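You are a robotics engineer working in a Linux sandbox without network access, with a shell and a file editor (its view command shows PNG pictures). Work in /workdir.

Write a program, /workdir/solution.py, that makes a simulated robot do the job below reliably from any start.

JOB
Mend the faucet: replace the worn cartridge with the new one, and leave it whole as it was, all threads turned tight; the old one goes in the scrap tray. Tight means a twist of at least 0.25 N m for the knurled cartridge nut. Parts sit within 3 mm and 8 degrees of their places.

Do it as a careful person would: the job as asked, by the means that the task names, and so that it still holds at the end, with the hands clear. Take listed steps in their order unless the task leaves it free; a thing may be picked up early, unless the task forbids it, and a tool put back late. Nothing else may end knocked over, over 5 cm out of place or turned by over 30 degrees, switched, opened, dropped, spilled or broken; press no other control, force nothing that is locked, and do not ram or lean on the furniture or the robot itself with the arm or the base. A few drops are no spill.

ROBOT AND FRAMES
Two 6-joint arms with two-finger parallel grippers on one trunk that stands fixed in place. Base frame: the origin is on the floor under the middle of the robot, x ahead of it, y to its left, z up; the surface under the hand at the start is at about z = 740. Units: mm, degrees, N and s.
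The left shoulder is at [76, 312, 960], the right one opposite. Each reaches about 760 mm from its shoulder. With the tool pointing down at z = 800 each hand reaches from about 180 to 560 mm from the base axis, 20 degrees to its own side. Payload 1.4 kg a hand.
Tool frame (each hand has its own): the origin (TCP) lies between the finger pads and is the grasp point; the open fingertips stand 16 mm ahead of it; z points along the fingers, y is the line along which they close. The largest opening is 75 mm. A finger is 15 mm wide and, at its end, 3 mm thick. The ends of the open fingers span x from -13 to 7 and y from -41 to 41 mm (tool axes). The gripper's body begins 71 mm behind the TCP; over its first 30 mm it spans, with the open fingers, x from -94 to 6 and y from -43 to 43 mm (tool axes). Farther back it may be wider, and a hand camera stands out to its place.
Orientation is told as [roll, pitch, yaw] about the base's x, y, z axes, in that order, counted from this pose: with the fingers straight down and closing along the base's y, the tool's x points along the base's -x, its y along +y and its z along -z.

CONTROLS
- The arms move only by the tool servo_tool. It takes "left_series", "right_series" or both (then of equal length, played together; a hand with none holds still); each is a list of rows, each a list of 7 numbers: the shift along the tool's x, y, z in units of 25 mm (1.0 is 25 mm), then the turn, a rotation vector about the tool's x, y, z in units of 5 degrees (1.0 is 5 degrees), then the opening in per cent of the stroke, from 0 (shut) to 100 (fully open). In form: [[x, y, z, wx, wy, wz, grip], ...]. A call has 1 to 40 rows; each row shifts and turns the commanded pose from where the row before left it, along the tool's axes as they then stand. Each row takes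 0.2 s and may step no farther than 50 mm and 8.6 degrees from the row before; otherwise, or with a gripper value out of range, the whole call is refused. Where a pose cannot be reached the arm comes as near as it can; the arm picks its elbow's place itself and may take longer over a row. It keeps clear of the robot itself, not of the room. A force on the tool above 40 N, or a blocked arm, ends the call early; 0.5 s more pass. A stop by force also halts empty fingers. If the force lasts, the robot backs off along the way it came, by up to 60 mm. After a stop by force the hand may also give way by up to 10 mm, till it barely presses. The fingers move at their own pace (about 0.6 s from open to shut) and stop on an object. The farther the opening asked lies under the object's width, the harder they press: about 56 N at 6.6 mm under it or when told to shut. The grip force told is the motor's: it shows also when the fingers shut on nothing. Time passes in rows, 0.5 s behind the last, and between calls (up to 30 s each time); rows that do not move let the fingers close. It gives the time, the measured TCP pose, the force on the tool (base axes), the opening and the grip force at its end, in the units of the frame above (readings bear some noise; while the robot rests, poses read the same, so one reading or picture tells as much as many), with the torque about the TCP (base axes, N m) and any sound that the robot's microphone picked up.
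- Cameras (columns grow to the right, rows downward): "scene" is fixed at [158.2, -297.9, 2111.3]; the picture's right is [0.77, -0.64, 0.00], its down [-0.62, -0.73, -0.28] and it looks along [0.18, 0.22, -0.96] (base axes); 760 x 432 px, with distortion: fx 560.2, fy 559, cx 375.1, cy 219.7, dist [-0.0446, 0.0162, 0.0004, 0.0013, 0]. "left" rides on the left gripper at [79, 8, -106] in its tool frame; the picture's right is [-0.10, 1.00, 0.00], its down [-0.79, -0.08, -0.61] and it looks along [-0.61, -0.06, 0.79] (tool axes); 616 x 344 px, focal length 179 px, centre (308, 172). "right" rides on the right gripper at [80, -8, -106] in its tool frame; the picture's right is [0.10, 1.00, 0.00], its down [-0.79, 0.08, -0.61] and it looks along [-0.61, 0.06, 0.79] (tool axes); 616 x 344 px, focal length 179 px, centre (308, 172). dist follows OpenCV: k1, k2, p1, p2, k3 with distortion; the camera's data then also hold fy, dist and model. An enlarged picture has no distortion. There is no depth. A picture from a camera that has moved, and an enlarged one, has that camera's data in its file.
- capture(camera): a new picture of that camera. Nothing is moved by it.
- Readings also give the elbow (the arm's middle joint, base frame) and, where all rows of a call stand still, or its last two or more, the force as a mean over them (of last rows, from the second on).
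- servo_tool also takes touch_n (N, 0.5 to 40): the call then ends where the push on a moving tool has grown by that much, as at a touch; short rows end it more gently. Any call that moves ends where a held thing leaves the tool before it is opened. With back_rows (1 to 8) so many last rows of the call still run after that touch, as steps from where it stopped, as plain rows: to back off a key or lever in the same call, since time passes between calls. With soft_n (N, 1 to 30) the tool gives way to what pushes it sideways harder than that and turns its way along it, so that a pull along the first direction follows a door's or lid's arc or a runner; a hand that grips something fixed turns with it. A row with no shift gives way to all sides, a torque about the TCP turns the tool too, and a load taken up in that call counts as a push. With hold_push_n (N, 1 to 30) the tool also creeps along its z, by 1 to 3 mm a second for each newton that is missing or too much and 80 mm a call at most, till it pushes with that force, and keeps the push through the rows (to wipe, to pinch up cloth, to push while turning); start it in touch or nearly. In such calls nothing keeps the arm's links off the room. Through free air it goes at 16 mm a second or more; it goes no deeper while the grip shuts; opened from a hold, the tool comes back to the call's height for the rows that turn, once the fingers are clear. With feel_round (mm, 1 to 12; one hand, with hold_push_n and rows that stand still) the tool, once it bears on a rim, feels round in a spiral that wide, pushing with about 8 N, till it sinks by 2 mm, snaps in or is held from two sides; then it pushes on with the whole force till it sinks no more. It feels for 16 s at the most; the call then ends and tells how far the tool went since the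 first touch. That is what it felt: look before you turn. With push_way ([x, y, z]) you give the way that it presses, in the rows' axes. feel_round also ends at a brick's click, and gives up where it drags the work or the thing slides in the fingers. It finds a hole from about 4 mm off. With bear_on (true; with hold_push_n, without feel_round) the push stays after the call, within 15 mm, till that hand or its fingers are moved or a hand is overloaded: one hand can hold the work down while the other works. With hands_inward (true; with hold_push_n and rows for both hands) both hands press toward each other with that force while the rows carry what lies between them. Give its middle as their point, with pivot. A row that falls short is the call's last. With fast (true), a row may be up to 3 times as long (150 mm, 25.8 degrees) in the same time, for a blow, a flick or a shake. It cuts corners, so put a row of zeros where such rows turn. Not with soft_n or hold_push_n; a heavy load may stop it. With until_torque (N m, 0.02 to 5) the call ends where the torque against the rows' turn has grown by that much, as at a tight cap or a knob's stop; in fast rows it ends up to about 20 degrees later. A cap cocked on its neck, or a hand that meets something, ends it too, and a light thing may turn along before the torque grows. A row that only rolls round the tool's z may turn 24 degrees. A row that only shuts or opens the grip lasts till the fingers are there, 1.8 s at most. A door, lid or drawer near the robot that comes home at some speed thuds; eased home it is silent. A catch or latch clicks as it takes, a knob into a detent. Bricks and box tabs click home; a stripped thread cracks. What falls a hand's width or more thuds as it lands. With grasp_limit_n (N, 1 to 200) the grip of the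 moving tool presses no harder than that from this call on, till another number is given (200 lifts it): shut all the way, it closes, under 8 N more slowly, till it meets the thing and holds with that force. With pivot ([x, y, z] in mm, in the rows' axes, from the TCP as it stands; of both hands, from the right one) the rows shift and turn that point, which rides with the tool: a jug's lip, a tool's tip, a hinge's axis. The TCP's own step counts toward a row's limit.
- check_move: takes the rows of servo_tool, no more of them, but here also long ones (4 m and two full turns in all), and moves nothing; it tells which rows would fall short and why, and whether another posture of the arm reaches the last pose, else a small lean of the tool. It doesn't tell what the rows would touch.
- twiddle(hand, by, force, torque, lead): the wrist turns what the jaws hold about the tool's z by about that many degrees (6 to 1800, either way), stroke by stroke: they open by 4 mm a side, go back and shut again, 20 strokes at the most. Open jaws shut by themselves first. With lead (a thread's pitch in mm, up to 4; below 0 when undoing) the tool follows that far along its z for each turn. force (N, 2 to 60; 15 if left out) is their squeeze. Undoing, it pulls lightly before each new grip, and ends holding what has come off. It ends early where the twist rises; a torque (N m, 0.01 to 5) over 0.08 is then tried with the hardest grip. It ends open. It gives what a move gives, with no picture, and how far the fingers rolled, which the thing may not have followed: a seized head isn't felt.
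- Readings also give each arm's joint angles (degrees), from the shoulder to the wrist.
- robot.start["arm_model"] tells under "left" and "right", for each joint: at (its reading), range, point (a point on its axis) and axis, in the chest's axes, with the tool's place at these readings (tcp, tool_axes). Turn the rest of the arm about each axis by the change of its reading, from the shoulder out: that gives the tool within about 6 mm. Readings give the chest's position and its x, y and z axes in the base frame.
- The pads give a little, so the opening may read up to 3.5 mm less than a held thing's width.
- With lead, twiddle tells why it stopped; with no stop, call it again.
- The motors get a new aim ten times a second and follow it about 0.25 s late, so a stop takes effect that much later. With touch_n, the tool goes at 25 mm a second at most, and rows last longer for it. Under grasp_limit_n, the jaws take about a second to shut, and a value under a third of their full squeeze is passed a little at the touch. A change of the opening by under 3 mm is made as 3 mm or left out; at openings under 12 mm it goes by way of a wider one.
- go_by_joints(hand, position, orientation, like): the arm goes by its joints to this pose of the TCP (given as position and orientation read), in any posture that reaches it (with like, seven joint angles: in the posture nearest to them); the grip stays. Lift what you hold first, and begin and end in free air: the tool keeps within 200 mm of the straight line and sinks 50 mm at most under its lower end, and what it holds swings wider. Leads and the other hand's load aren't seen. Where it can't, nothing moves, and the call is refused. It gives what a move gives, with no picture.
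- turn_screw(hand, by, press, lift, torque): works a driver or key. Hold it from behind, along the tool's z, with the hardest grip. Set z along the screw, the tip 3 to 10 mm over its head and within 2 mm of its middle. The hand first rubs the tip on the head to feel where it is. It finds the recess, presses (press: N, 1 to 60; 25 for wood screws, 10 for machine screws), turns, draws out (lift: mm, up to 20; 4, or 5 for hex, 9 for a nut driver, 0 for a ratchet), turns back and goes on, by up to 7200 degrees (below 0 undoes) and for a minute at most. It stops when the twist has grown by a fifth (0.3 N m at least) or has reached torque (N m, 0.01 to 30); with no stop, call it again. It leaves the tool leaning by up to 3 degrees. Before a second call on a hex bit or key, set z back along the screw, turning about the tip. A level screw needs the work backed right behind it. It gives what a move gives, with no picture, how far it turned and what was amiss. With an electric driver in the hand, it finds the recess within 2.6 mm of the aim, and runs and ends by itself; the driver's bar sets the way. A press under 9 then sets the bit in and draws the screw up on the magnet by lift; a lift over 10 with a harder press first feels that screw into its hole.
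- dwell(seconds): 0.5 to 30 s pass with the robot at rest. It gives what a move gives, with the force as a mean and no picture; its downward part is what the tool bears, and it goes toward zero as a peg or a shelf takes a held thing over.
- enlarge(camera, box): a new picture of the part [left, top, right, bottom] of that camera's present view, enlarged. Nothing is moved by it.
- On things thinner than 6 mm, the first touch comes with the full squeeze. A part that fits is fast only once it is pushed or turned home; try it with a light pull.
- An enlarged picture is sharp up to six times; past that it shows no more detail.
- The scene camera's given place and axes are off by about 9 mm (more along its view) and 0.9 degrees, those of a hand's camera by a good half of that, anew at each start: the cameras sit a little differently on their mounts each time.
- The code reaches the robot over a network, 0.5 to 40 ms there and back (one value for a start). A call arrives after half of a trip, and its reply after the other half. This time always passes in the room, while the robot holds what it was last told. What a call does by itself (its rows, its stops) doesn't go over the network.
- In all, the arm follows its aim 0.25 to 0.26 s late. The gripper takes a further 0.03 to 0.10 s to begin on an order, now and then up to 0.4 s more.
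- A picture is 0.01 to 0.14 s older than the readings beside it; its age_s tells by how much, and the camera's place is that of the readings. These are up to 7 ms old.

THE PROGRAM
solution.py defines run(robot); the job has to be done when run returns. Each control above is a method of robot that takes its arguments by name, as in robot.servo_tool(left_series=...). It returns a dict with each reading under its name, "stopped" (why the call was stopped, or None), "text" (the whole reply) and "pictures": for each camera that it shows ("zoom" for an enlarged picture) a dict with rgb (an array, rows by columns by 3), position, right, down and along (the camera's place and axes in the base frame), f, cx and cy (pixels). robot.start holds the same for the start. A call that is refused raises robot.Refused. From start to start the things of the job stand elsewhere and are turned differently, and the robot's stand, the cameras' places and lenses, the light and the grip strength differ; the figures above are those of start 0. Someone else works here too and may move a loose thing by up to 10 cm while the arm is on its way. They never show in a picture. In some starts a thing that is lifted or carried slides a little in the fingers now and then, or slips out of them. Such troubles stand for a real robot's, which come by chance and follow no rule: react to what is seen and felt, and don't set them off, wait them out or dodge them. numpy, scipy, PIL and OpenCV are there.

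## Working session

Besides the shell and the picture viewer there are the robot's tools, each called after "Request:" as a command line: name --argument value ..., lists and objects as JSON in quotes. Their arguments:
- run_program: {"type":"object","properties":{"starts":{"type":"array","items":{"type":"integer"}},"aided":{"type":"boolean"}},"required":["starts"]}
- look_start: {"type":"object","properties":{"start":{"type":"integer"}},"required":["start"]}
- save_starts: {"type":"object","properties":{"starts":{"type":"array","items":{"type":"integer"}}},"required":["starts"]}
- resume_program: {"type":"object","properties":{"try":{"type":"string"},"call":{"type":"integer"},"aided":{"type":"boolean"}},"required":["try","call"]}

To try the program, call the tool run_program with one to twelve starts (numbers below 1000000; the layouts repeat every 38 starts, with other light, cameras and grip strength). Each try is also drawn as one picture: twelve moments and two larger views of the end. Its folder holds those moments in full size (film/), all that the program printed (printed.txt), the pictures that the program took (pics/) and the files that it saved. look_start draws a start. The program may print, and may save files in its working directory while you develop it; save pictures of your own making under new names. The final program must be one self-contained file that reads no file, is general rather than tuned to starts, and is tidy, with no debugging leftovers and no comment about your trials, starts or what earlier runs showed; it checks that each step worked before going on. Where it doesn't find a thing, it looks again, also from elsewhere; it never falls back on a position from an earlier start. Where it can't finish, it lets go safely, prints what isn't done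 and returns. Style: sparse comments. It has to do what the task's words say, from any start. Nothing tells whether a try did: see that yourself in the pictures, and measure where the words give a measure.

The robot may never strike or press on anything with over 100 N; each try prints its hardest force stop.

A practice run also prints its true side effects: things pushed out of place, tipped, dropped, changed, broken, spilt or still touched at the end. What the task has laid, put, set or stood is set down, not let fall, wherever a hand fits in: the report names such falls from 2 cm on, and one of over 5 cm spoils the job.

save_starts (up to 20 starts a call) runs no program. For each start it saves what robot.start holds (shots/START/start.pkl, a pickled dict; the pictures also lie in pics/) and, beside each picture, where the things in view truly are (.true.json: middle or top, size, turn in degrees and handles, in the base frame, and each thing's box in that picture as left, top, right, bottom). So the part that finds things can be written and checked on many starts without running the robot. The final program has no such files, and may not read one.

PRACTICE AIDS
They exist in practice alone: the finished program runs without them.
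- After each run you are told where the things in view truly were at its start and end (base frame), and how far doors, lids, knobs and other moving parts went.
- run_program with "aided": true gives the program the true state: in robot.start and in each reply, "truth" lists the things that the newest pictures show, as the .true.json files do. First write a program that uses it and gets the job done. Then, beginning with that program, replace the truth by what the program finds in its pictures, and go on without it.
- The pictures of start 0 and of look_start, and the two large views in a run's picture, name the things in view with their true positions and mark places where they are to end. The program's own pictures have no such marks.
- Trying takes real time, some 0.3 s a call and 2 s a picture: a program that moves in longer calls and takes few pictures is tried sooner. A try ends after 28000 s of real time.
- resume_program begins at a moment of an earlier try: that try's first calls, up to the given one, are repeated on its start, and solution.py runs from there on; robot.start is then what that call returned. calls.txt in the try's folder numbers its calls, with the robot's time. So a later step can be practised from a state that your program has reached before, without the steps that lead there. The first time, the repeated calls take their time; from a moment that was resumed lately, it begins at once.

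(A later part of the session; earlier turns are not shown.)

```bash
        arm = self.take(part, goal)
        seat = inv(self.faucet.T) @ self.hover(arm, goal)
        high = self.lift(part, True)
        try:
            self.see_faucet(arm)
            self.bring(arm, seat, (0, 0, high))
            place = self.enter(arm, seat)
            self.bring(arm, seat, (*place, -9), free=False)
            if part is self.new:
                self.seat_lug(arm, seat)
            if part is self.dome:
                self.snap(arm)
            short = self.offset(arm, seat)[2] - (6 if part is self.nut else 0)
            if short > 3.5:
                raise Trouble(f'the {part.name} sticks {short:.0f} mm short of its seat')
        except Trouble:
            if arm.held:
                arm.relax()
                arm.move(raised(arm.aimed, high - self.offset(arm, seat)[2]), 6, free=False)
            raise
        part.base, part.at = self.faucet, raised(seat, 6 if part is self.nut else 0)
        self.let_go(arm, high - (6 if part is self.nut else 0))
        if not self.look(arm, part):
            raise Trouble(f'the {part.name} is not seen on the faucet')

    def seat_lug(self, arm, seat):
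        """Turn the cartridge till its lug drops into the notch, then midway between the notch's sides."""
        axis = self.faucet.T[:3, 3]
        for angle in 10, -20, 32, -44:
            if self.offset(arm, seat)[2] < 4:
                break
            arm.turn(axis, angle)
        else:
            return
        arm.relax()
        sides = []
        for way in 1, -1:
            arm.turn(axis, 18 * way, until_torque=0.2)
            sides.append(yaw_of(inv(self.faucet.T) @ arm.tool @ arm.grasp))
            arm.relax()
        arm.turn(axis, (sides[0] - sides[1]) / 2)

    def snap(self, arm):
        for _ in range(9):
            if 'snap' in arm.text or arm.stopped:
                break
            arm.move(raised(arm.aimed, -6), 3, free=False)
        if 'snap' not in arm.text:
            raise Trouble('the dome does not snap on')

    def steps(self):
        return [('find the faucet, the new cartridge and the tray', self.survey),
                *[(f'take the {part.name} off', lambda part=part: self.put_aside(part)) for part in (self.lever, self.dome, self.ring)],
                ('undo the nut', self.unscrew),
                ('take the nut off', lambda: self.put_aside(self.nut)),
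                ('put the worn cartridge in the scrap tray', self.scrap),
                ('put the new cartridge in', lambda: self.fit(self.new)),
                ('put the nut on', lambda: self.fit(self.nut)),
                ('tighten the nut', self.tighten),
                *[(f'put the {part.name} on', lambda part=part: self.fit(part)) for part in (self.ring, self.dome, self.lever)]]


def run(robot):
    mender = Mender(robot)
    steps = mender.steps()
    for done, (name, step) in enumerate(steps):
        for _ in range(4):
            try:
                step()
                break
            except (Trouble, robot.Refused) as trouble:
                print(f'{name}: {trouble}')
        else:
            print('Not done:', '; '.join(name for name, _ in steps[done:]))
            break
    else:
        print('The faucet is mended.')
    for arm in mender.arms:
        mender.travel(arm, arm.home)
E
cat > dev/hooks.py <<'E'


# ================================================================ development only
import time as _time, functools as _ft, traceback as _tb, pickle as _pk
np.set_printoptions(precision=2, suppress=True, linewidth=220)
_LOG = open('log.txt', 'w'); _S = dict(calls=0, pics=0, truth={}, t=0, n=0, t0=_time.time(), depth=0)
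def _log(*a):
    print(f"[{_S['calls']:4d} {_S['t']:6.1f}]" + ' ' * _S['depth'], *a, file=_LOG, flush=True)
def _p(T):
    return 'None' if T is None else f'({T[0,3]:.1f},{T[1,3]:.1f},{T[2,3]:.1f} y{yaw_of(T):.1f} t{tilt_of(T):.1f})'
def _tp(T):
    D = T @ pose(turn=TOOL_DOWN); return _p(D)
class _Robot:
    def __init__(s, r): s.r = r; s.start = r.start; s.Refused = r.Refused
    def __getattr__(s, name):
        f = getattr(s.r, name)
        def g(**k):
            _S['calls'] += 1
            try: d = f(**k)
            except s.r.Refused as e:
                _log('REFUSED', name, e); raise
            _S['t'] = d.get('time_s', _S['t'])
            if name == 'enlarge': _S['pics'] += 1; _S['shot'] = d['pictures']['zoom']
            for t in d.get('truth', []):
                if 'centre' in t: _S['truth'][t['name']] = t
            if d.get('stopped'): _log('STOP', d['stopped'][:110])
            for l in d['text'].split('\n'):
                if l.startswith('heard') or 'short' in l: _log('TEXT', l[:200])
            return d
        return g
_NAMES = {'nut': 'cartridge nut', 'ring': 'heat limit ring', 'dome': 'faucet dome', 'lever': 'faucet lever'}
def _true(name):
    t = _S['truth'].get(_NAMES.get(name, name))
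    return '' if not t else f"TRUE {t['centre'][:2]} foot {t['foot_top_z'][0]} y{wrap(t['yaw'] + 180):.0f} t{t['tilt']}"
def _wrap(cls, name, fmt):
    f = getattr(cls, name)
    def g(self, *a, **k):
        _S['depth'] += 1
        try: r = f(self, *a, **k)
        except Trouble as e:
            _S['depth'] -= 1; _log(name, 'TROUBLE', e); raise
        _S['depth'] -= 1
        _log(name, fmt(self, r, *a, **k)); return r
    setattr(cls, name, g)
_locate0 = locate; _FITS = []
def locate(picture, shape, prior, cov, others=(), keep=3):
    fit = _locate0(picture, shape, prior, cov, others, keep); _FITS.append((fit, picture, shape, prior, cov, others)); return fit
def _best(tag):
    fit, pic, shape, prior, cov, others = max(_FITS, key=lambda f: f[0].score); n = len(_FITS); _FITS.clear()
    e = outline(pic, shape, fit.T, others)
    _S.setdefault('draw', []).append((_S['calls'], tag, fit.score, pic.project(apply(fit.T, e[:, :3])).astype(np.float32), fit.T, prior, cov))
    return f'n{n} score {fit.score:.2f} match {fit.match:.2f} cnt {fit.count:.0f} d{between(prior, fit.T)}'
_wrap(Arm, 'find_camera', lambda s, r: f'{s.side} {_best("fingers")}')
_wrap(Bench, 'sight', lambda s, r, arm, pic, th, poses, own: f'{arm.side[0]} {th.name} {r} {_best(th.name)} -> {_p(th.T) if th.at is not None else None} {_true(th.name)}')
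_wrap(Bench, 'sight_held', lambda s, r, arm, pic: f'{arm.held.name} {r} {_best("held")} -> {_p(arm.tool @ arm.grasp)} {_true(arm.held.name)}')
_wrap(Bench, 'travel', lambda s, r, arm, T: f'{arm.side[0]} {_tp(T)} err {(arm.tool - T)[:3, 3]}')
_wrap(Bench, 'route', lambda s, r, arm, g: f'vias {int(norm(r[1] - r[0]) > 1e-6) + int(norm(r[3] - r[2]) > 1e-6)}')
_wrap(Bench, 'find', lambda s, r, th, *a: th.name)
_wrap(Bench, 'find_lug', lambda s, r, th: f'{_p(th.T)} {_true(th.name)}')
_wrap(Bench, 'survey', lambda s, r: f'shift {s.scene_shift} tray {_p(s.tray.T)} new {_p(s.new.T)}')
_wrap(Mender, 'plan', lambda s, r, part, goal: f'{part.name} {r[0].side} {_tp(part.T @ r[1])} stops {r[2] is not None}')
_wrap(Mender, 'close_on', lambda s, r, arm, part, *a: f'{part.name} {r} w {arm.width} tool {_tp(arm.tool)}')
_wrap(Mender, 'pick', lambda s, r, arm, part, g: f'{part.name} {r}')
_wrap(Mender, 'lower', lambda s, r, arm, T: f'{_p(T)}')
_wrap(Mender, 'screw', lambda s, r, arm, *a: f'turned {r[0]:.0f} rose {r[1]:.1f} torque {arm.torque} w {arm.width} off {(arm.tool - arm.aimed)[:3, 3]} {_true("nut")}')
_wrap(Mender, 'bring', lambda s, r, arm, seat, place, *a, **k: f'{np.array(place)} -> {s.offset(arm, seat)}')
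_wrap(Mender, 'enter', lambda s, r, arm, seat: f'{arm.held.name} {r}')
_wrap(Mender, 'fit', lambda s, r, part: f'{part.name} at {_p(part.at)} {_true(part.name)}')
_wrap(Mender, 'seat_lug', lambda s, r, arm, seat: f'{_p(arm.tool @ arm.grasp)}')
_wrap(Mender, 'snap', lambda s, r, arm: f'lag {(arm.tool - arm.aimed)[:3, 3]}')
_wrap(Mender, 'tighten', lambda s, r: f'{_true("nut")}')
_turn0 = Arm.turn
def _turn(s, point, angle, *a, **k):
    _turn0(s, point, angle, *a, **k)
    if abs(angle) < 50: _log(f'turn {angle:.1f} torque {s.torque} yaw {yaw_of(s.tool @ pose(turn=TOOL_DOWN)):.1f} z {s.tool[2, 3]:.1f} w {s.width}')
Arm.turn = _turn
_chart0 = Bench.chart
def _chart(s, pic, eye):
    _chart0(s, pic, eye); _S['clutter'] = s.clutter
Bench.chart = _chart
_steps0 = Mender.steps
def _steps(s):
    _S['m'] = s
    def mark(name, f):
        def g():
            _log('=====', name); f()
        return g
    return [(n, mark(n, f)) for n, f in _steps0(s)][:STEPS]
Mender.steps = _steps
_run0 = run
def run(robot):
    try: _run0(_Robot(robot))
    except Exception:
        _log(_tb.format_exc()); print(_tb.format_exc()[-700:])
    m = _S.get('m')
    if m: _log('play', m.arms[0].play, 'errors', m.arms[0].errors, m.arms[1].errors)
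    _pk.dump({k: _S.get(k) for k in ('draw', 'clutter')}, open('dbg.pkl', 'wb'))
    print(f"calls {_S['calls']} pics {_S['pics']} real {_time.time() - _S['t0']:.0f} cpu {_time.process_time():.0f}")
E
cat > dev/build.sh <<'E'
#!/bin/sh
# build.sh [dev [STEPS]]
cd /workdir
cat src/a_geom.py src/b_vision.py src/c_parts.py src/d_chain.py src/e_arm.py src/f_bench.py src/g_job.py > solution.py
if [ "$1" = dev ]; then echo "STEPS = ${2:-99}" >> solution.py; cat dev/hooks.py >> solution.py; fi
python3 -m py_compile solution.py && wc -l solution.py
E
chmod +x dev/build.sh; dev/build.sh dev 2; python3 -m pyflakes solution.py 2>&1 | head
```

```text
1527 solution.py
python3.13: No module named pyflakes
```

Request:
run_program --starts '[5]' --aided true

```text
start 5: the program ran to its end; ended at 93 s after 54 calls; force stops 0; side effects: none; picture: runs/028_start5/film.png
truly, at the start (base frame, mm): new cartridge middle [315.0, 111.0, 778.0], turned 149.0 degrees; heat limit ring middle [425.0, 230.0, 848.0], turned -180.0 degrees; faucet lever middle [425.0, 266.0, 872.0], turned -180.0 degrees; faucet dome middle [425.0, 230.0, 842.0], turned -180.0 degrees; scrap tray top [453.0, -28.0, 744.0], turned -166.0 degrees; bleach cup middle [180.0, 240.0, 756.0], turned -82.0 degrees; scrap tray middle [453.0, -28.0, 751.0], turned -166.0 degrees; cup cover middle [240.0, 40.0, 749.0], turned -86.0 degrees
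truly, at the end (base frame, mm): new cartridge middle [315.0, 111.0, 778.0], turned 149.0 degrees; heat limit ring middle [425.0, 230.0, 848.0], turned -180.0 degrees; faucet lever middle [323.0, 395.0, 752.0], turned 178.0 degrees; knurled cartridge nut middle [425.0, 230.0, 835.0], turned -180.0 degrees; faucet dome middle [425.0, 230.0, 842.0], turned -180.0 degrees; worn cartridge middle [425.0, 231.0, 840.0], turned -180.0 degrees; scrap tray top [453.0, -28.0, 744.0], turned -166.0 degrees; bleach cup middle [180.0, 240.0, 756.0], turned -82.0 degrees
The faucet is mended.
calls 54 pics 16 real 71 cpu 11
```

```bash
cd /workdir; sed -i "s/'nut': 'cartridge nut'/'nut': 'knurled cartridge nut'/" dev/hooks.py; cat runs/028_start5/log.txt; dev/build.sh dev
```

```text
[   0    0.0] ===== find the faucet, the new cartridge and the tray
[   3    2.2]  find_camera left n1 score 0.75 match 0.76 cnt 146 d[ 1.74  5.28  5.75  0.25 -0.14 -0.48]
[   6    4.5]  find_camera right n1 score 0.81 match 0.82 cnt 147 d[-2.66  0.84 -1.37 -0.02 -0.07 -0.08]
[   6    4.5]   route vias 0
[   7    5.5]  travel l (265.0,440.0,1015.0 y0.0 t0.0) err [-0.3  0.3  0.1]
[   7    5.5]   route vias 0
[   8    6.2]  travel r (265.0,-440.0,1015.0 y0.0 t0.0) err [-0.9 -0.3  0.2]
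[   9    6.2]    route vias 0
[  10   11.4]   travel l (407.5,225.0,945.0 y-90.0 t0.0) err [ 0.9 -2.  -0.4]
[  11   11.4]    route vias 0
[  12   16.4]   travel l (265.0,440.0,1015.0 y0.0 t0.0) err [-0.9  0.3  0.8]
[  12   16.4]    route vias 0
[  13   17.1]   travel r (265.0,-440.0,1015.0 y0.0 t0.0) err [-0.9 -0.1 -1.1]
[  14   17.1]    route vias 0
[  15   22.2]   travel l (407.5,225.0,945.0 y-90.0 t0.0) err [ 0.3  0.  -0.1]
[  16   22.2]    route vias 0
[  17   25.2]   travel l (496.2,273.8,940.6 y-45.0 t15.0) err [-0.91  0.01  0.03]
[  18   25.2]    route vias 0
[  19   28.0]   travel l (486.4,450.0,940.6 y0.0 t15.0) err [0.25 0.3  0.33]
[  20   28.0]    route vias 0
[  21   32.3]   travel l (490.9,66.8,940.6 y-30.0 t15.0) err [1.24 0.98 1.83]
[  22   32.3]     route vias 0
[  23   37.8]    travel l (265.0,440.0,1015.0 y0.0 t0.0) err [0.2 1.1 1.3]
[  23   37.8]    route vias 0
[  24   42.1]   travel r (487.5,-158.7,940.6 y15.0 t15.0) err [-0.3  -1.29  0.53]
[  25   42.1]    route vias 0
[  26   44.4]   travel r (487.5,-341.3,940.6 y-15.0 t15.0) err [ 0.2   0.39 -0.27]
[  27   44.4]     route vias 0
[  28   47.4]    travel r (265.0,-440.0,1015.0 y0.0 t0.0) err [ 0.2 -0.1  0.6]
[  28   47.4]    route vias 0
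[  29   50.0]   travel l (340.0,250.0,945.0 y0.0 t0.0) err [-0.6 -0.5  0.4]
[  30   50.0]    route vias 0
[  31   51.5]   travel l (407.5,230.0,945.0 y15.0 t0.0) err [-1.   1.  -0.7]
[  32   51.5]   sight l faucet True n4 score 0.52 match 0.53 cnt 334 d[18.1   0.26 -1.18 -0.01  0.04  2.22] -> (422.0,228.6,740.0 y1.7 t0.0) 
[  32   51.5]  find faucet
[  32   51.5] survey shift [14.49  3.56  0.  ] tray (453.7,-22.2,740.0 y-76.0 t0.0) new (315.0,110.0,740.0 y90.0 t0.0)
[  32   51.5] ===== take the lever off
[  32   51.5] plan lever left (422.1,226.5,878.6 y91.7 t3.0) stops False
[  33   58.7]    route vias 1
[  34   63.5]   travel l (422.1,226.5,905.1 y91.7 t3.0) err [0.64 0.62 0.13]
[  35   63.5]   sight l faucet True n1 score 0.62 match 0.63 cnt 416 d[ 0.51  0.29 -0.05 -0.23  0.26  0.23] -> (422.1,228.6,740.0 y1.7 t0.0) 
[  35   63.5]   sight l lever True n1 score 0.72 match 0.72 cnt 136 d[-0.   -0.23  0.62  0.84  0.11  0.21] -> (422.1,228.6,861.0 y1.9 t2.2) TRUE [425.0, 266.0] foot 858.0 y0 t3
[  38   67.0]   sight l faucet True n1 score 0.63 match 0.63 cnt 411 d[ 0.19  0.78 -0.49 -0.01  0.   -0.2 ] -> (422.2,228.9,740.0 y1.6 t0.0) 
[  38   67.0]   sight l lever True n1 score 0.72 match 0.72 cnt 128 d[-0.1  -0.15  0.53  0.11  0.31  0.15] -> (422.2,228.9,861.4 y1.9 t2.1) TRUE [425.0, 266.0] foot 858.0 y0 t3
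[  41   70.6]  close_on lever True w 29.7 tool (421.6,225.2,878.7 y92.1 t2.3)
[  42   72.5] pick lever True
[  42   72.5]  route vias 1
[  43   75.4] travel l (320.0,357.0,838.0 y90.0 t0.0) err [-0.36 -1.73 -0.24]
[  44   75.4] sight_held lever True n1 score 0.72 match 0.72 cnt 91 d[ 0.06 -0.06  0.26  0.63 -0.07 -0.35] -> (319.7,358.1,820.0 y-0.4 t0.5) TRUE [324.0, 393.0] foot 821.0 y-2 t1
[  52   86.9] lower (320.0,360.0,740.0 y0.0 t0.0)
[  52   86.9]  route vias 0
[  53   91.8] travel l (265.0,440.0,1015.0 y0.0 t0.0) err [-0.29  0.13  1.56]
[  53   91.8]  route vias 0
[  54   92.6] travel r (265.0,-440.0,1015.0 y0.0 t0.0) err [-1.   0.1 -1.6]
[  54   92.6] play [[-0.29 -0.7  -0.41 -0.39 -0.32 -0.34]
 [ 0.26  0.38  0.56  0.23  0.26  0.2 ]] errors [ 0.62 -1.11  1.31 -0.33  0.17 -0.03  0.   -0.   -0.   -0.    0.    0.  ] [0. 0. 0. 0. 0. 0. 0. 0. 0. 0. 0. 0.]
1527 solution.py
```

Request:
run_program --starts '[5]' --aided true

```text
start 5: the program ran to its end; ended at 994 s after 529 calls; force stops 0; side effects: none; picture: runs/029_start5/film.png
truly, at the start (base frame, mm): new cartridge middle [315.0, 111.0, 778.0], turned 149.0 degrees; heat limit ring middle [425.0, 230.0, 848.0], turned -180.0 degrees; faucet lever middle [425.0, 266.0, 872.0], turned -180.0 degrees; faucet dome middle [425.0, 230.0, 842.0], turned -180.0 degrees; scrap tray top [453.0, -28.0, 744.0], turned -166.0 degrees; bleach cup middle [180.0, 240.0, 756.0], turned -82.0 degrees; scrap tray middle [453.0, -28.0, 751.0], turned -166.0 degrees; cup cover middle [240.0, 40.0, 749.0], turned -86.0 degrees
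truly, at the end (base frame, mm): new cartridge middle [425.0, 232.0, 840.0], turned -178.0 degrees; heat limit ring middle [426.0, 231.0, 848.0], turned -179.0 degrees; faucet lever middle [426.0, 266.0, 873.0], turned 179.0 degrees; knurled cartridge nut middle [425.0, 230.0, 835.0], turned 91.0 degrees; faucet dome middle [425.0, 230.0, 842.0], turned -176.0 degrees; worn cartridge middle [458.0, -29.0, 782.0], turned 135.0 degrees; scrap tray top [453.0, -28.0, 744.0], turned -166.0 degrees; bleach cup middle [180.0, 240.0, 756.0], turned -82.0 degrees
The faucet is mended.
calls 529 pics 72 real 881 cpu 39
```

```bash
cd /workdir; grep -v "route vias" runs/029_start5/log.txt | sed -n '30,400p' | cut -c1-190 | sed 's/ match [0-9.]* / /; s/  */ /g' | awk 'NR<75 || NR>150' | head -150
```

```text
[ 42 72.2] pick lever True
[ 43 75.1] travel l (320.0,357.0,838.0 y90.0 t0.0) err [ 0.45 -1.39 0.38]
[ 44 75.1] sight_held lever True n1 score 0.73 cnt 92 d[ 0.07 -0.21 0.66 0.51 0.06 -0.12] -> (320.6,358.3,821.0 y-0.4 t0.3) TRUE [324.0, 393.0] foot 822.0 y-2 t1
[ 52 86.5] lower (320.0,360.0,740.0 y0.0 t0.0)
[ 52 86.5] ===== take the dome off
[ 52 86.5] plan dome left (422.9,232.1,845.0 y-103.5 t0.0) stops False
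[ 55 98.8] travel l (422.9,232.1,906.0 y-103.5 t0.0) err [ 0.21 -0.17 1.25]
[ 56 98.8] sight l faucet True n1 score 0.65 cnt 482 d[-1.75 -1.76 0.09 -0.27 -0.22 0.01] -> (420.9,229.3,740.0 y1.5 t0.0) 
[ 56 98.8] sight l dome True n1 score 0.72 cnt 157 d[-0.04 0.08 -0.44 0.43 -0.21 -0. ] -> (420.8,229.4,825.6 y1.5 t0.5) TRUE [425.0, 230.0] foot 826.0 y0 t0
[ 59 102.6] sight l faucet True n1 score 0.64 cnt 434 d[ 0.37 1.52 -0.16 -0.11 -0.08 0.32] -> (420.7,230.0,740.0 y1.5 t0.0) 
[ 59 102.6] sight l dome True n1 score 0.64 cnt 125 d[ 0.04 0.08 -0.17 0.15 -0.13 0. ] -> (420.7,230.0,825.5 y1.5 t0.7) TRUE [425.0, 230.0] foot 826.0 y0 t0
[ 62 106.4] close_on dome True w 52.9 tool (421.1,232.8,843.4 y-103.7 t0.5)
[ 63 110.2] TEXT heard: pop
[ 63 110.2] pick dome True
[ 65 120.8] travel l (519.2,117.1,839.0 y75.0 t0.0) err [ 2.94 -1.98 2.13]
[ 66 120.8] sight_held dome True n1 score 0.78 cnt 150 d[-0.19 -0.41 1.75 1.16 -0.3 0. ] -> (523.4,118.3,823.9 y179.8 t1.7) TRUE [525.0, 121.0] foot 820.0 y-180 t2
[ 73 131.2] lower (520.0,120.0,740.0 y180.0 t0.0)
[ 73 131.2] ===== take the ring off
[ 73 131.2] plan ring left (421.4,232.9,861.0 y-103.5 t0.0) stops False
[ 76 143.4] travel l (421.4,232.9,905.0 y-103.5 t0.0) err [ 0.5 -0.59 1.04]
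[ 77 143.4] sight l faucet True n1 score 0.67 cnt 417 d[ 0.31 -1.91 0.22 -0.17 -0.12 -0.15] -> (420.5,229.9,740.0 y1.5 t0.0) 
[ 77 143.4] sight l ring True n1 score 0.77 cnt 73 d[-0.01 -0.13 0.06 -0.68 0.24 -0. ] -> (420.5,229.8,843.0 y1.5 t0.7) TRUE [425.0, 230.0] foot 843.0 y0 t0
[ 80 146.7] sight l faucet True n1 score 0.70 cnt 415 d[-0.25 1.17 -0.69 0.01 0.05 0.12] -> (420.4,230.3,740.0 y1.5 t0.0) 
[ 80 146.7] sight l ring True n1 score 0.74 cnt 70 d[-0.01 -0.16 -0.24 0.03 -0.06 -0.01] -> (420.4,230.2,842.8 y1.5 t0.7) TRUE [425.0, 230.0] foot 843.0 y0 t0
[ 83 150.2] close_on ring True w 31.6 tool (420.8,233.1,861.6 y-103.5 t0.5)
[ 84 153.2] pick ring True
[ 85 156.0] travel l (519.2,362.9,838.0 y-75.0 t0.0) err [ 3.05 -1.15 0.79]
[ 86 156.0] sight_held ring True n1 score 0.70 cnt 64 d[-0.28 -0.38 -1.52 -0.91 0.3 0. ] -> (523.2,358.4,819.3 y29.8 t1.2) TRUE [526.0, 360.0] foot 819.0 y28 t0
[ 94 167.5] lower (520.0,360.0,740.0 y30.0 t0.0)
[ 94 167.5] ===== undo the nut
[ 96 171.4] travel l (420.3,233.3,905.0 y-88.5 t0.0) err [ 1.45 -1.13 2.77]
[ 97 171.4] sight l faucet True n1 score 0.68 cnt 388 d[ 0.06 -2.7 -0.09 -0.23 -0.07 -0.17] -> (420.2,230.1,740.0 y1.5 t0.0) 
[ 97 171.4] sight l nut True n1 score 0.76 cnt 88 d[-0.11 0.13 -0.2 0.45 -0.16 0. ] -> (420.2,230.2,827.8 y1.5 t0.5) TRUE [425.0, 230.0] foot 828.0 y0 t0
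[ 100 176.7] turn 13.5 torque [0.0, -0.02, -0.01] yaw -75.5 z 846.2 w 69.7
[ 101 176.7] sight l faucet True n1 score 0.67 cnt 354 d[-0.16 1.07 -0.11 0.11 0.04 0.21] -> (420.3,230.2,740.0 y1.6 t0.0) 
[ 105 187.1] screw turned 130 rose 1.1 torque [-0.21, -0.46, -0.08] w 47.2 off [ 1.31 -0.99 -9.02] TRUE [425.0, 230.0] foot 828.0 y129 t0
[ 112 204.8] screw turned 130 rose 1.5 torque [0.06, 0.06, -0.11] w 46.7 off [ 1.5 -1.5 -8.33] TRUE [425.0, 230.0] foot 829.0 y-103 t0
[ 119 223.3] screw turned 130 rose 1.6 torque [0.17, 0.34, -0.08] w 47.0 off [ 1.63 -1.49 -8.23] TRUE [425.0, 230.0] foot 830.0 y29 t0
[ 123 231.9] sight l faucet True n1 score 0.65 cnt 344 d[ 0.46 -2.37 0.48 -0.12 -0.16 -0.22] -> (420.2,229.9,740.0 y1.6 t0.0) 
[ 127 242.2] screw turned 130 rose 1.7 torque [-0.19, -0.41, -0.08] w 47.2 off [ 2.22 1.5 -8.52] TRUE [425.0, 230.0] foot 830.0 y158 t0
[ 134 260.2] screw turned 130 rose 1.2 torque [0.05, 0.03, -0.12] w 47.2 off [ 1.5 -0.31 -8.49] TRUE [425.0, 230.0] foot 831.0 y-72 t0
[ 141 278.6] screw turned 130 rose 1.4 torque [0.12, 0.21, -0.07] w 46.7 off [ 0.77 -0.91 -8.35] TRUE [425.0, 230.0] foot 831.0 y55 t0
[ 145 287.3] sight l faucet True n1 score 0.66 cnt 351 d[ 0.06 -1.83 0.16 -0.14 -0. -0.33] -> (420.2,229.8,740.0 y1.5 t0.0) 
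[ 149 297.1] screw turned 129 rose 1.3 torque [0.03, -0.04, -0.07] w 47.0 off [ 1.53 1.16 -8.79] TRUE [425.0, 230.0] foot 832.0 y-175 t0
[ 156 315.4] screw turned 129 rose 1.0 torque [-0.02, -0.06, -0.13] w 47.2 off [ 1.92 0.48 -8.78] TRUE [425.0, 230.0] foot 832.0 y-46 t0
[ 163 333.9] screw turned 130 rose 1.3 torque [0.05, 0.22, -0.06] w 47.2 off [ 1.63 -0.03 -8.47] TRUE [425.0, 230.0] foot 833.0 y83 t0
[ 167 342.5] sight l faucet True n1 score 0.66 cnt 347 d[ 0.25 -1.45 -0.05 -0.09 -0.13 -0.05] -> (420.0,229.6,740.0 y1.5 t0.0) 
[ 171 352.9] screw turned 129 rose 0.8 torque [-0.18, -0.26, -0.06] w 46.7 off [ 1.41 0.96 -8.81] TRUE [425.0, 230.0] foot 833.0 y-148 t0
[ 178 371.1] screw turned 130 rose 1.5 torque [0.1, 0.16, -0.09] w 47.0 off [ 2.65 0.68 -8.67] TRUE [425.0, 230.0] foot 834.0 y-17 t0
[ 185 389.6] screw turned 130 rose 8.7 torque [-0.05, 0.0, 0.03] w 47.2 off [ 2.31 0.95 -1.61] TRUE [424.0, 230.0] foot 842.0 y113 t1
[ 192 403.8] ===== take the nut off
[ 192 403.8] plan nut left (420.6,232.4,852.4 y-103.5 t0.5) stops False
[ 194 406.5] travel l (420.6,232.4,905.0 y-103.5 t0.5) err [1.16 0.33 0.25]
[ 195 406.5] sight l faucet True n1 score 0.68 cnt 370 d[ 0.61 -0.25 0.56 -0.19 -0.11 -0.03] -> (419.8,229.9,740.0 y1.5 t0.0) 
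[ 195 406.5] sight l nut True n1 score 0.77 cnt 89 d[-0.11 0.26 -0.12 -0.19 -0.09 0.01] -> (419.7,230.0,834.2 y1.5 t0.3) TRUE [425.0, 230.0] foot 834.0 y112 t0
[ 198 409.9] sight l faucet True n1 score 0.70 cnt 365 d[-0. -0.36 -0.72 -0.08 0.14 0.05] -> (420.3,229.8,740.0 y1.5 t0.0) 
[ 198 409.9] sight l nut True n1 score 0.75 cnt 82 d[ 0.05 -0.02 -0.41 -0.33 0.15 -0. ] -> (420.2,229.9,833.9 y1.5 t0.1) TRUE [425.0, 230.0] foot 834.0 y112 t0
[ 201 412.9] close_on nut True w 47.2 tool (420.8,232.9,848.9 y-103.6 t0.2)
[ 202 416.3] pick nut True
[ 204 428.1] travel l (440.8,477.1,838.0 y105.0 t0.0) err [ 0.06 0.27 -0.17]
[ 205 428.1] sight_held nut True n1 score 0.77 cnt 91 d[ 0.04 0.67 2.18 -1.33 0.32 0. ] -> (440.4,479.8,822.0 y-150.0 t1.7) TRUE [442.0, 478.0] foot 821.0 y-39 t1
[ 212 438.4] lower (440.0,480.0,740.0 y-150.0 t0.0)
[ 212 438.4] ===== put the worn cartridge in the scrap tray
[ 212 438.4] plan worn cartridge left (421.0,232.7,857.5 y-103.5 t0.0) stops False
[ 215 450.8] travel l (421.0,232.7,900.5 y-103.5 t0.0) err [-1.31 0.52 -1.3 ]
[ 216 450.8] sight l faucet True n1 score 0.65 cnt 412 d[-0.23 0.04 -0.03 0.02 0.05 0.02] -> (420.4,229.7,740.0 y1.5 t0.0) 
[ 216 450.8] sight l worn cartridge True n1 score 0.61 cnt 145 d[0.02 0.3 0.03 0.14 0.07 1.24] -> (420.4,229.8,802.0 y2.7 t0.2) TRUE [425.0, 231.0] foot 802.0 y1 t0
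[ 219 453.7] sight l faucet True n1 score 0.66 cnt 393 d[ 0.01 -0.18 0.02 -0.02 -0.07 0.01] -> (420.1,229.7,740.0 y1.5 t0.0) 
[ 219 453.7] sight l worn cartridge True n1 score 0.63 cnt 148 d[-0.07 0.31 0. -0.07 0.15 -0.23] -> (420.1,229.9,802.0 y2.5 t0.2) TRUE [425.0, 231.0] foot 802.0 y1 t0
[ 222 456.7] close_on worn cartridge True w 22.7 tool (420.3,231.7,857.6 y-102.8 t0.6)
[ 223 459.7] pick worn cartridge True
[ 224 463.0] travel l (445.3,11.6,895.6 y-75.0 t15.0) err [ 4.34 -0.4 0.11]
[ 226 463.0] sight l scrap tray True n1 score 0.61 cnt 112 d[-6.56 -0.61 4.78 0.3 -0.5 -0.09] -> (443.9,-29.5,740.0 y-74.2 t0.0) TRUE [453.0, -28.0] foot 740.0 y14 t0
[ 226 463.0] find scrap tray
[ 369 756.3] screw turned -130 rose -0.9 torque [-0.12, 0.67, 0.11] w 47.2 off [-2.38 -1.87 8.86] TRUE [425.0, 230.0] foot 829.0 y68 t0
[ 376 775.6] STOP stopped in row 29 (left hand): the torque grew by the amount asked; the commanded pose is now the measured one
[ 376 775.6] screw turned -126 rose -0.7 torque [-0.08, 0.44, -0.09] w 47.2 off [0. 0. 0.] TRUE [425.0, 230.0] foot 828.0 y-58 t0
[ 380 781.0] sight l faucet True n1 score 0.68 cnt 358 d[-0.73 0.18 -0.81 -0. -0.02 0.14] -> (422.2,229.8,740.0 y1.4 t0.0) 
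[ 384 785.6] turn -1.5 torque [0.39, 0.01, 0.05] yaw -10.5 z 846.7 w 47.0
[ 385 786.5] turn -1.5 torque [0.52, 0.0, 0.07] yaw -11.6 z 846.8 w 47.0
[ 386 787.5] turn -1.5 torque [0.36, -0.01, 0.05] yaw -13.1 z 846.8 w 47.0
[ 387 788.4] turn -1.5 torque [0.5, -0.04, 0.09] yaw -14.8 z 846.8 w 47.0
[ 388 789.4] turn -1.5 torque [0.54, -0.12, 0.09] yaw -16.1 z 846.7 w 47.0
[ 389 790.3] turn -1.5 torque [0.53, -0.13, 0.06] yaw -17.6 z 846.8 w 47.0
[ 390 791.2] turn -1.5 torque [0.51, -0.17, 0.06] yaw -18.9 z 846.7 w 47.0
[ 391 792.2] turn -1.5 torque [0.32, -0.18, 0.11] yaw -20.5 z 846.7 w 47.0
[ 392 793.1] turn -1.5 torque [0.42, -0.16, 0.09] yaw -22.1 z 846.5 w 47.0
[ 393 794.0] turn -1.5 torque [0.29, -0.02, 0.09] yaw -23.6 z 847.1 w 47.0
[ 394 795.0] turn -1.5 torque [0.47, -0.15, 0.11] yaw -24.7 z 847.1 w 46.7
[ 395 795.9] turn -1.5 torque [0.4, -0.23, 0.18] yaw -26.1 z 847.2 w 46.7
[ 396 796.9] turn -1.5 torque [0.46, -0.16, 0.21] yaw -27.2 z 847.1 w 46.7
[ 397 797.8] turn -1.5 torque [0.45, -0.2, 0.3] yaw -28.3 z 847.1 w 46.7
[ 398 798.7] turn -1.5 torque [0.43, -0.16, 0.38] yaw -29.5 z 847.2 w 46.7
[ 399 799.7] turn -1.5 torque [0.3, -0.02, 0.38] yaw -30.5 z 847.2 w 46.7
[ 403 806.5] sight l faucet True n1 score 0.65 cnt 353 d[ 0.48 0.57 -0.12 0.18 0.05 0.06] -> (422.7,229.7,740.0 y1.4 t0.0) 
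[ 407 812.0] STOP stopped in row 9 (left hand): the torque grew by the amount asked; the commanded pose is now the measured one
[ 407 812.0] screw turned -11 rose -0.3 torque [-0.01, 0.03, -0.15] w 46.7 off [0. 0. 0.] TRUE [425.0, 230.0] foot 828.0 y-88 t0
[ 411 817.6] sight l faucet True n1 score 0.67 cnt 357 d[-1.82 -1.96 -0.44 -0.02 0.07 -0.36] -> (421.9,229.4,740.0 y1.3 t0.0) 
[ 415 821.6] turn -1.5 torque [-0.13, 0.0, 0.32] yaw -10.4 z 845.1 w 47.5
[ 416 822.6] turn -1.5 torque [-0.1, 0.06, 0.45] yaw -10.5 z 845.1 w 47.5
[ 417 823.5] turn -1.5 torque [0.2, 0.0, 0.55] yaw -11.3 z 845.2 w 47.5
[ 418 824.5] turn -1.5 torque [0.11, 0.03, 0.43] yaw -13.3 z 845.1 w 47.5
[ 419 825.4] turn -1.5 torque [0.05, -0.02, 0.27] yaw -16.3 z 845.0 w 47.0
[ 420 826.3] turn -1.5 torque [0.1, 0.01, 0.28] yaw -17.8 z 845.2 w 47.0
[ 421 827.3] turn -1.5 torque [0.18, 0.11, 0.34] yaw -18.7 z 845.1 w 46.7
[ 422 828.2] turn -1.5 torque [0.17, 0.09, 0.54] yaw -19.4 z 845.5 w 46.7
[ 423 829.1] turn -1.5 torque [0.04, 0.05, 0.61] yaw -19.9 z 845.5 w 46.7
[ 429 839.0] tighten TRUE [425.0, 230.0] foot 828.0 y-89 t0
[ 429 839.0] ===== put the ring on
[ 429 839.0] plan ring left (519.2,361.8,758.0 y-75.0 t0.0) stops False
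[ 432 843.6] travel l (519.2,361.8,838.0 y-75.0 t0.0) err [-0.68 5.83 3.43]
[ 433 843.6] sight l ring True n1 score 0.77 cnt 93 d[ 0.86 3.79 -0.1 0.11 -0.06 0.12] -> (519.0,361.2,740.0 y30.0 t0.0) TRUE [522.0, 362.0] foot 740.0 y28 t0
[ 436 847.5] sight l ring True n1 score 0.69 cnt 83 d[-0.77 -1.86 0.66 -0.11 -0.16 -0.05] -> (518.5,359.7,740.0 y30.0 t0.0) TRUE [522.0, 362.0] foot 740.0 y28 t0
[ 439 850.8] close_on ring True w 31.6 tool (517.9,364.4,760.0 y-75.3 t0.1)
[ 440 855.5] pick ring True
[ 441 858.3] travel l (422.6,232.3,905.0 y-103.7 t0.0) err [1.25 0.82 1.32]
[ 442 858.3] sight_held ring True n1 score 0.68 cnt 62 d[-0.27 -0.4 -0.87 0.68 -0.16 0. ] -> (423.0,229.7,887.5 y1.3 t0.5) TRUE [428.0, 231.0] foot 887.0 y2 t3
[ 442 858.3] sight l faucet True n1 score 0.62 cnt 304 d[-2.24 -0.04 -0.6 -0.31 0.31 -0.13] -> (421.7,230.0,740.0 y1.2 t0.0) 
[ 443 859.4] bring [ 0 0 44] -> [ 1.45 2.43 44.58]
[ 444 861.9] bring [ 0. 0. 16.] -> [-0.52 0.04 15.33]
[ 445 861.9] sight_held ring True n1 score 0.68 cnt 58 d[-0.03 -0.02 -0.23 1.02 -0.34 -0. ] -> (421.1,230.0,858.1 y0.9 t0.8) TRUE [426.0, 232.0] foot 858.0 y1 t2
[ 445 861.9] sight l faucet True n1 score 0.65 cnt 302 d[-0.49 -0.99 -0.25 -0.27 0.05 0.14] -> (421.5,230.0,740.0 y1.2 t0.0) 
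[ 446 864.1] bring [0. 0. 5.] -> [0.09 1.28 4.57]
[ 446 864.1] enter ring [0.09 1.28]
[ 447 865.6] bring [ 0.09 1.28 -9. ] -> [ 0.43 1.83 -0.92]
[ 451 869.0] sight l faucet True n1 score 0.68 cnt 410 d[-0.34 0.77 0.39 0.01 0.09 0.15] -> (421.7,230.1,740.0 y1.3 t0.0) 
[ 451 869.0] sight l ring True n1 score 0.78 cnt 74 d[ 0.09 -0.17 0.05 -0.18 0.09 -0.01] -> (421.7,230.1,843.0 y1.3 t0.2) TRUE [426.0, 231.0] foot 843.0 y1 t0
[ 451 869.0] fit ring at (0.0,-0.1,103.0 y-0.0 t0.2) TRUE [426.0, 231.0] foot 843.0 y1 t0
[ 451 869.0] ===== put the dome on
[ 451 869.0] plan dome left (518.9,117.2,759.0 y75.1 t0.0) stops False
[ 454 881.3] travel l (518.9,117.2,839.0 y75.1 t0.0) err [ 3. -0.48 3.51]
[ 455 881.3] sight l dome True n1 score 0.71 cnt 167 d[ 0.37 -0.69 2.27 0.01 0.01 0.02] -> (519.3,120.7,740.0 y-179.9 t0.0) TRUE [522.0, 124.0] foot 740.0 y-180 t0
[ 458 885.3] sight l dome True n1 score 0.75 cnt 167 d[-0.05 0.57 0.48 -0.01 -0.06 -0.01] -> (519.5,120.2,740.0 y-179.9 t0.0) TRUE [522.0, 124.0] foot 740.0 y-180 t0
[ 461 888.7] close_on dome True w 52.7 tool (520.2,118.9,760.2 y75.0 t0.1)
[ 462 893.4] pick dome True
[ 464 903.9] travel l (422.4,233.1,906.0 y-103.7 t0.0) err [ 1.55 -1.22 0.86]
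[ 465 903.9] sight_held dome True n1 score 0.75 cnt 142 d[-0.26 -0.69 1.61 1.08 -0.34 -0. ] -> (423.0,228.2,889.5 y1.1 t0.9) TRUE [428.0, 229.0] foot 889.0 y4 t1
[ 465 903.9] sight l faucet True n1 score 0.59 cnt 266 d[-1.54 -1. -0.29 -0.28 0.22 0.04] -> (421.6,230.3,740.0 y1.3 t0.0) 
[ 466 905.2] bring [ 0 0 61] -> [ 1.44 2.21 60.6 ]
[ 467 908.5] bring [ 0. 0. 19.7] -> [-0.2 -0.45 18.22]
[ 468 908.5] sight_held dome True n1 score 0.71 cnt 129 d[ 0.06 0.07 -0.16 0.5 -0.26 -0.01] -> (421.5,229.9,844.1 y1.2 t0.4) TRUE [426.0, 230.0] foot 845.0 y4 t0
[ 468 908.5] sight l faucet True n1 score 0.62 cnt 264 d[-0.46 -0.52 -0.28 -0.2 0.06 0.08] -> (421.4,230.4,740.0 y1.3 t0.0) 
[ 469 910.8] bring [0. 0. 8.7] -> [ 2.23 1.71 16.25]
[ 470 912.1] bring [ 0. 0. 19.7] -> [ 0.22 -0.94 19.54]
[ 471 912.9] bring [ 0. 0. 19.7] -> [ 0.97 2.53 19.83]
[ 472 913.6] bring [ 0. 0. 19.7] -> [ 1.02 0.33 19.33]
[ 473 914.4] bring [ 0. 0. 19.7] -> [-0.23 0.78 19.52]
[ 474 915.1] bring [ 0. 0. 19.7] -> [-0.03 0.58 19.42]
[ 475 916.9] bring [0. 0. 8.7] -> [ 1.67 0.01 16.03]
[ 476 918.2] bring [-0.2 0. 19.7] -> [ 1.52 -0.94 20.31]
```

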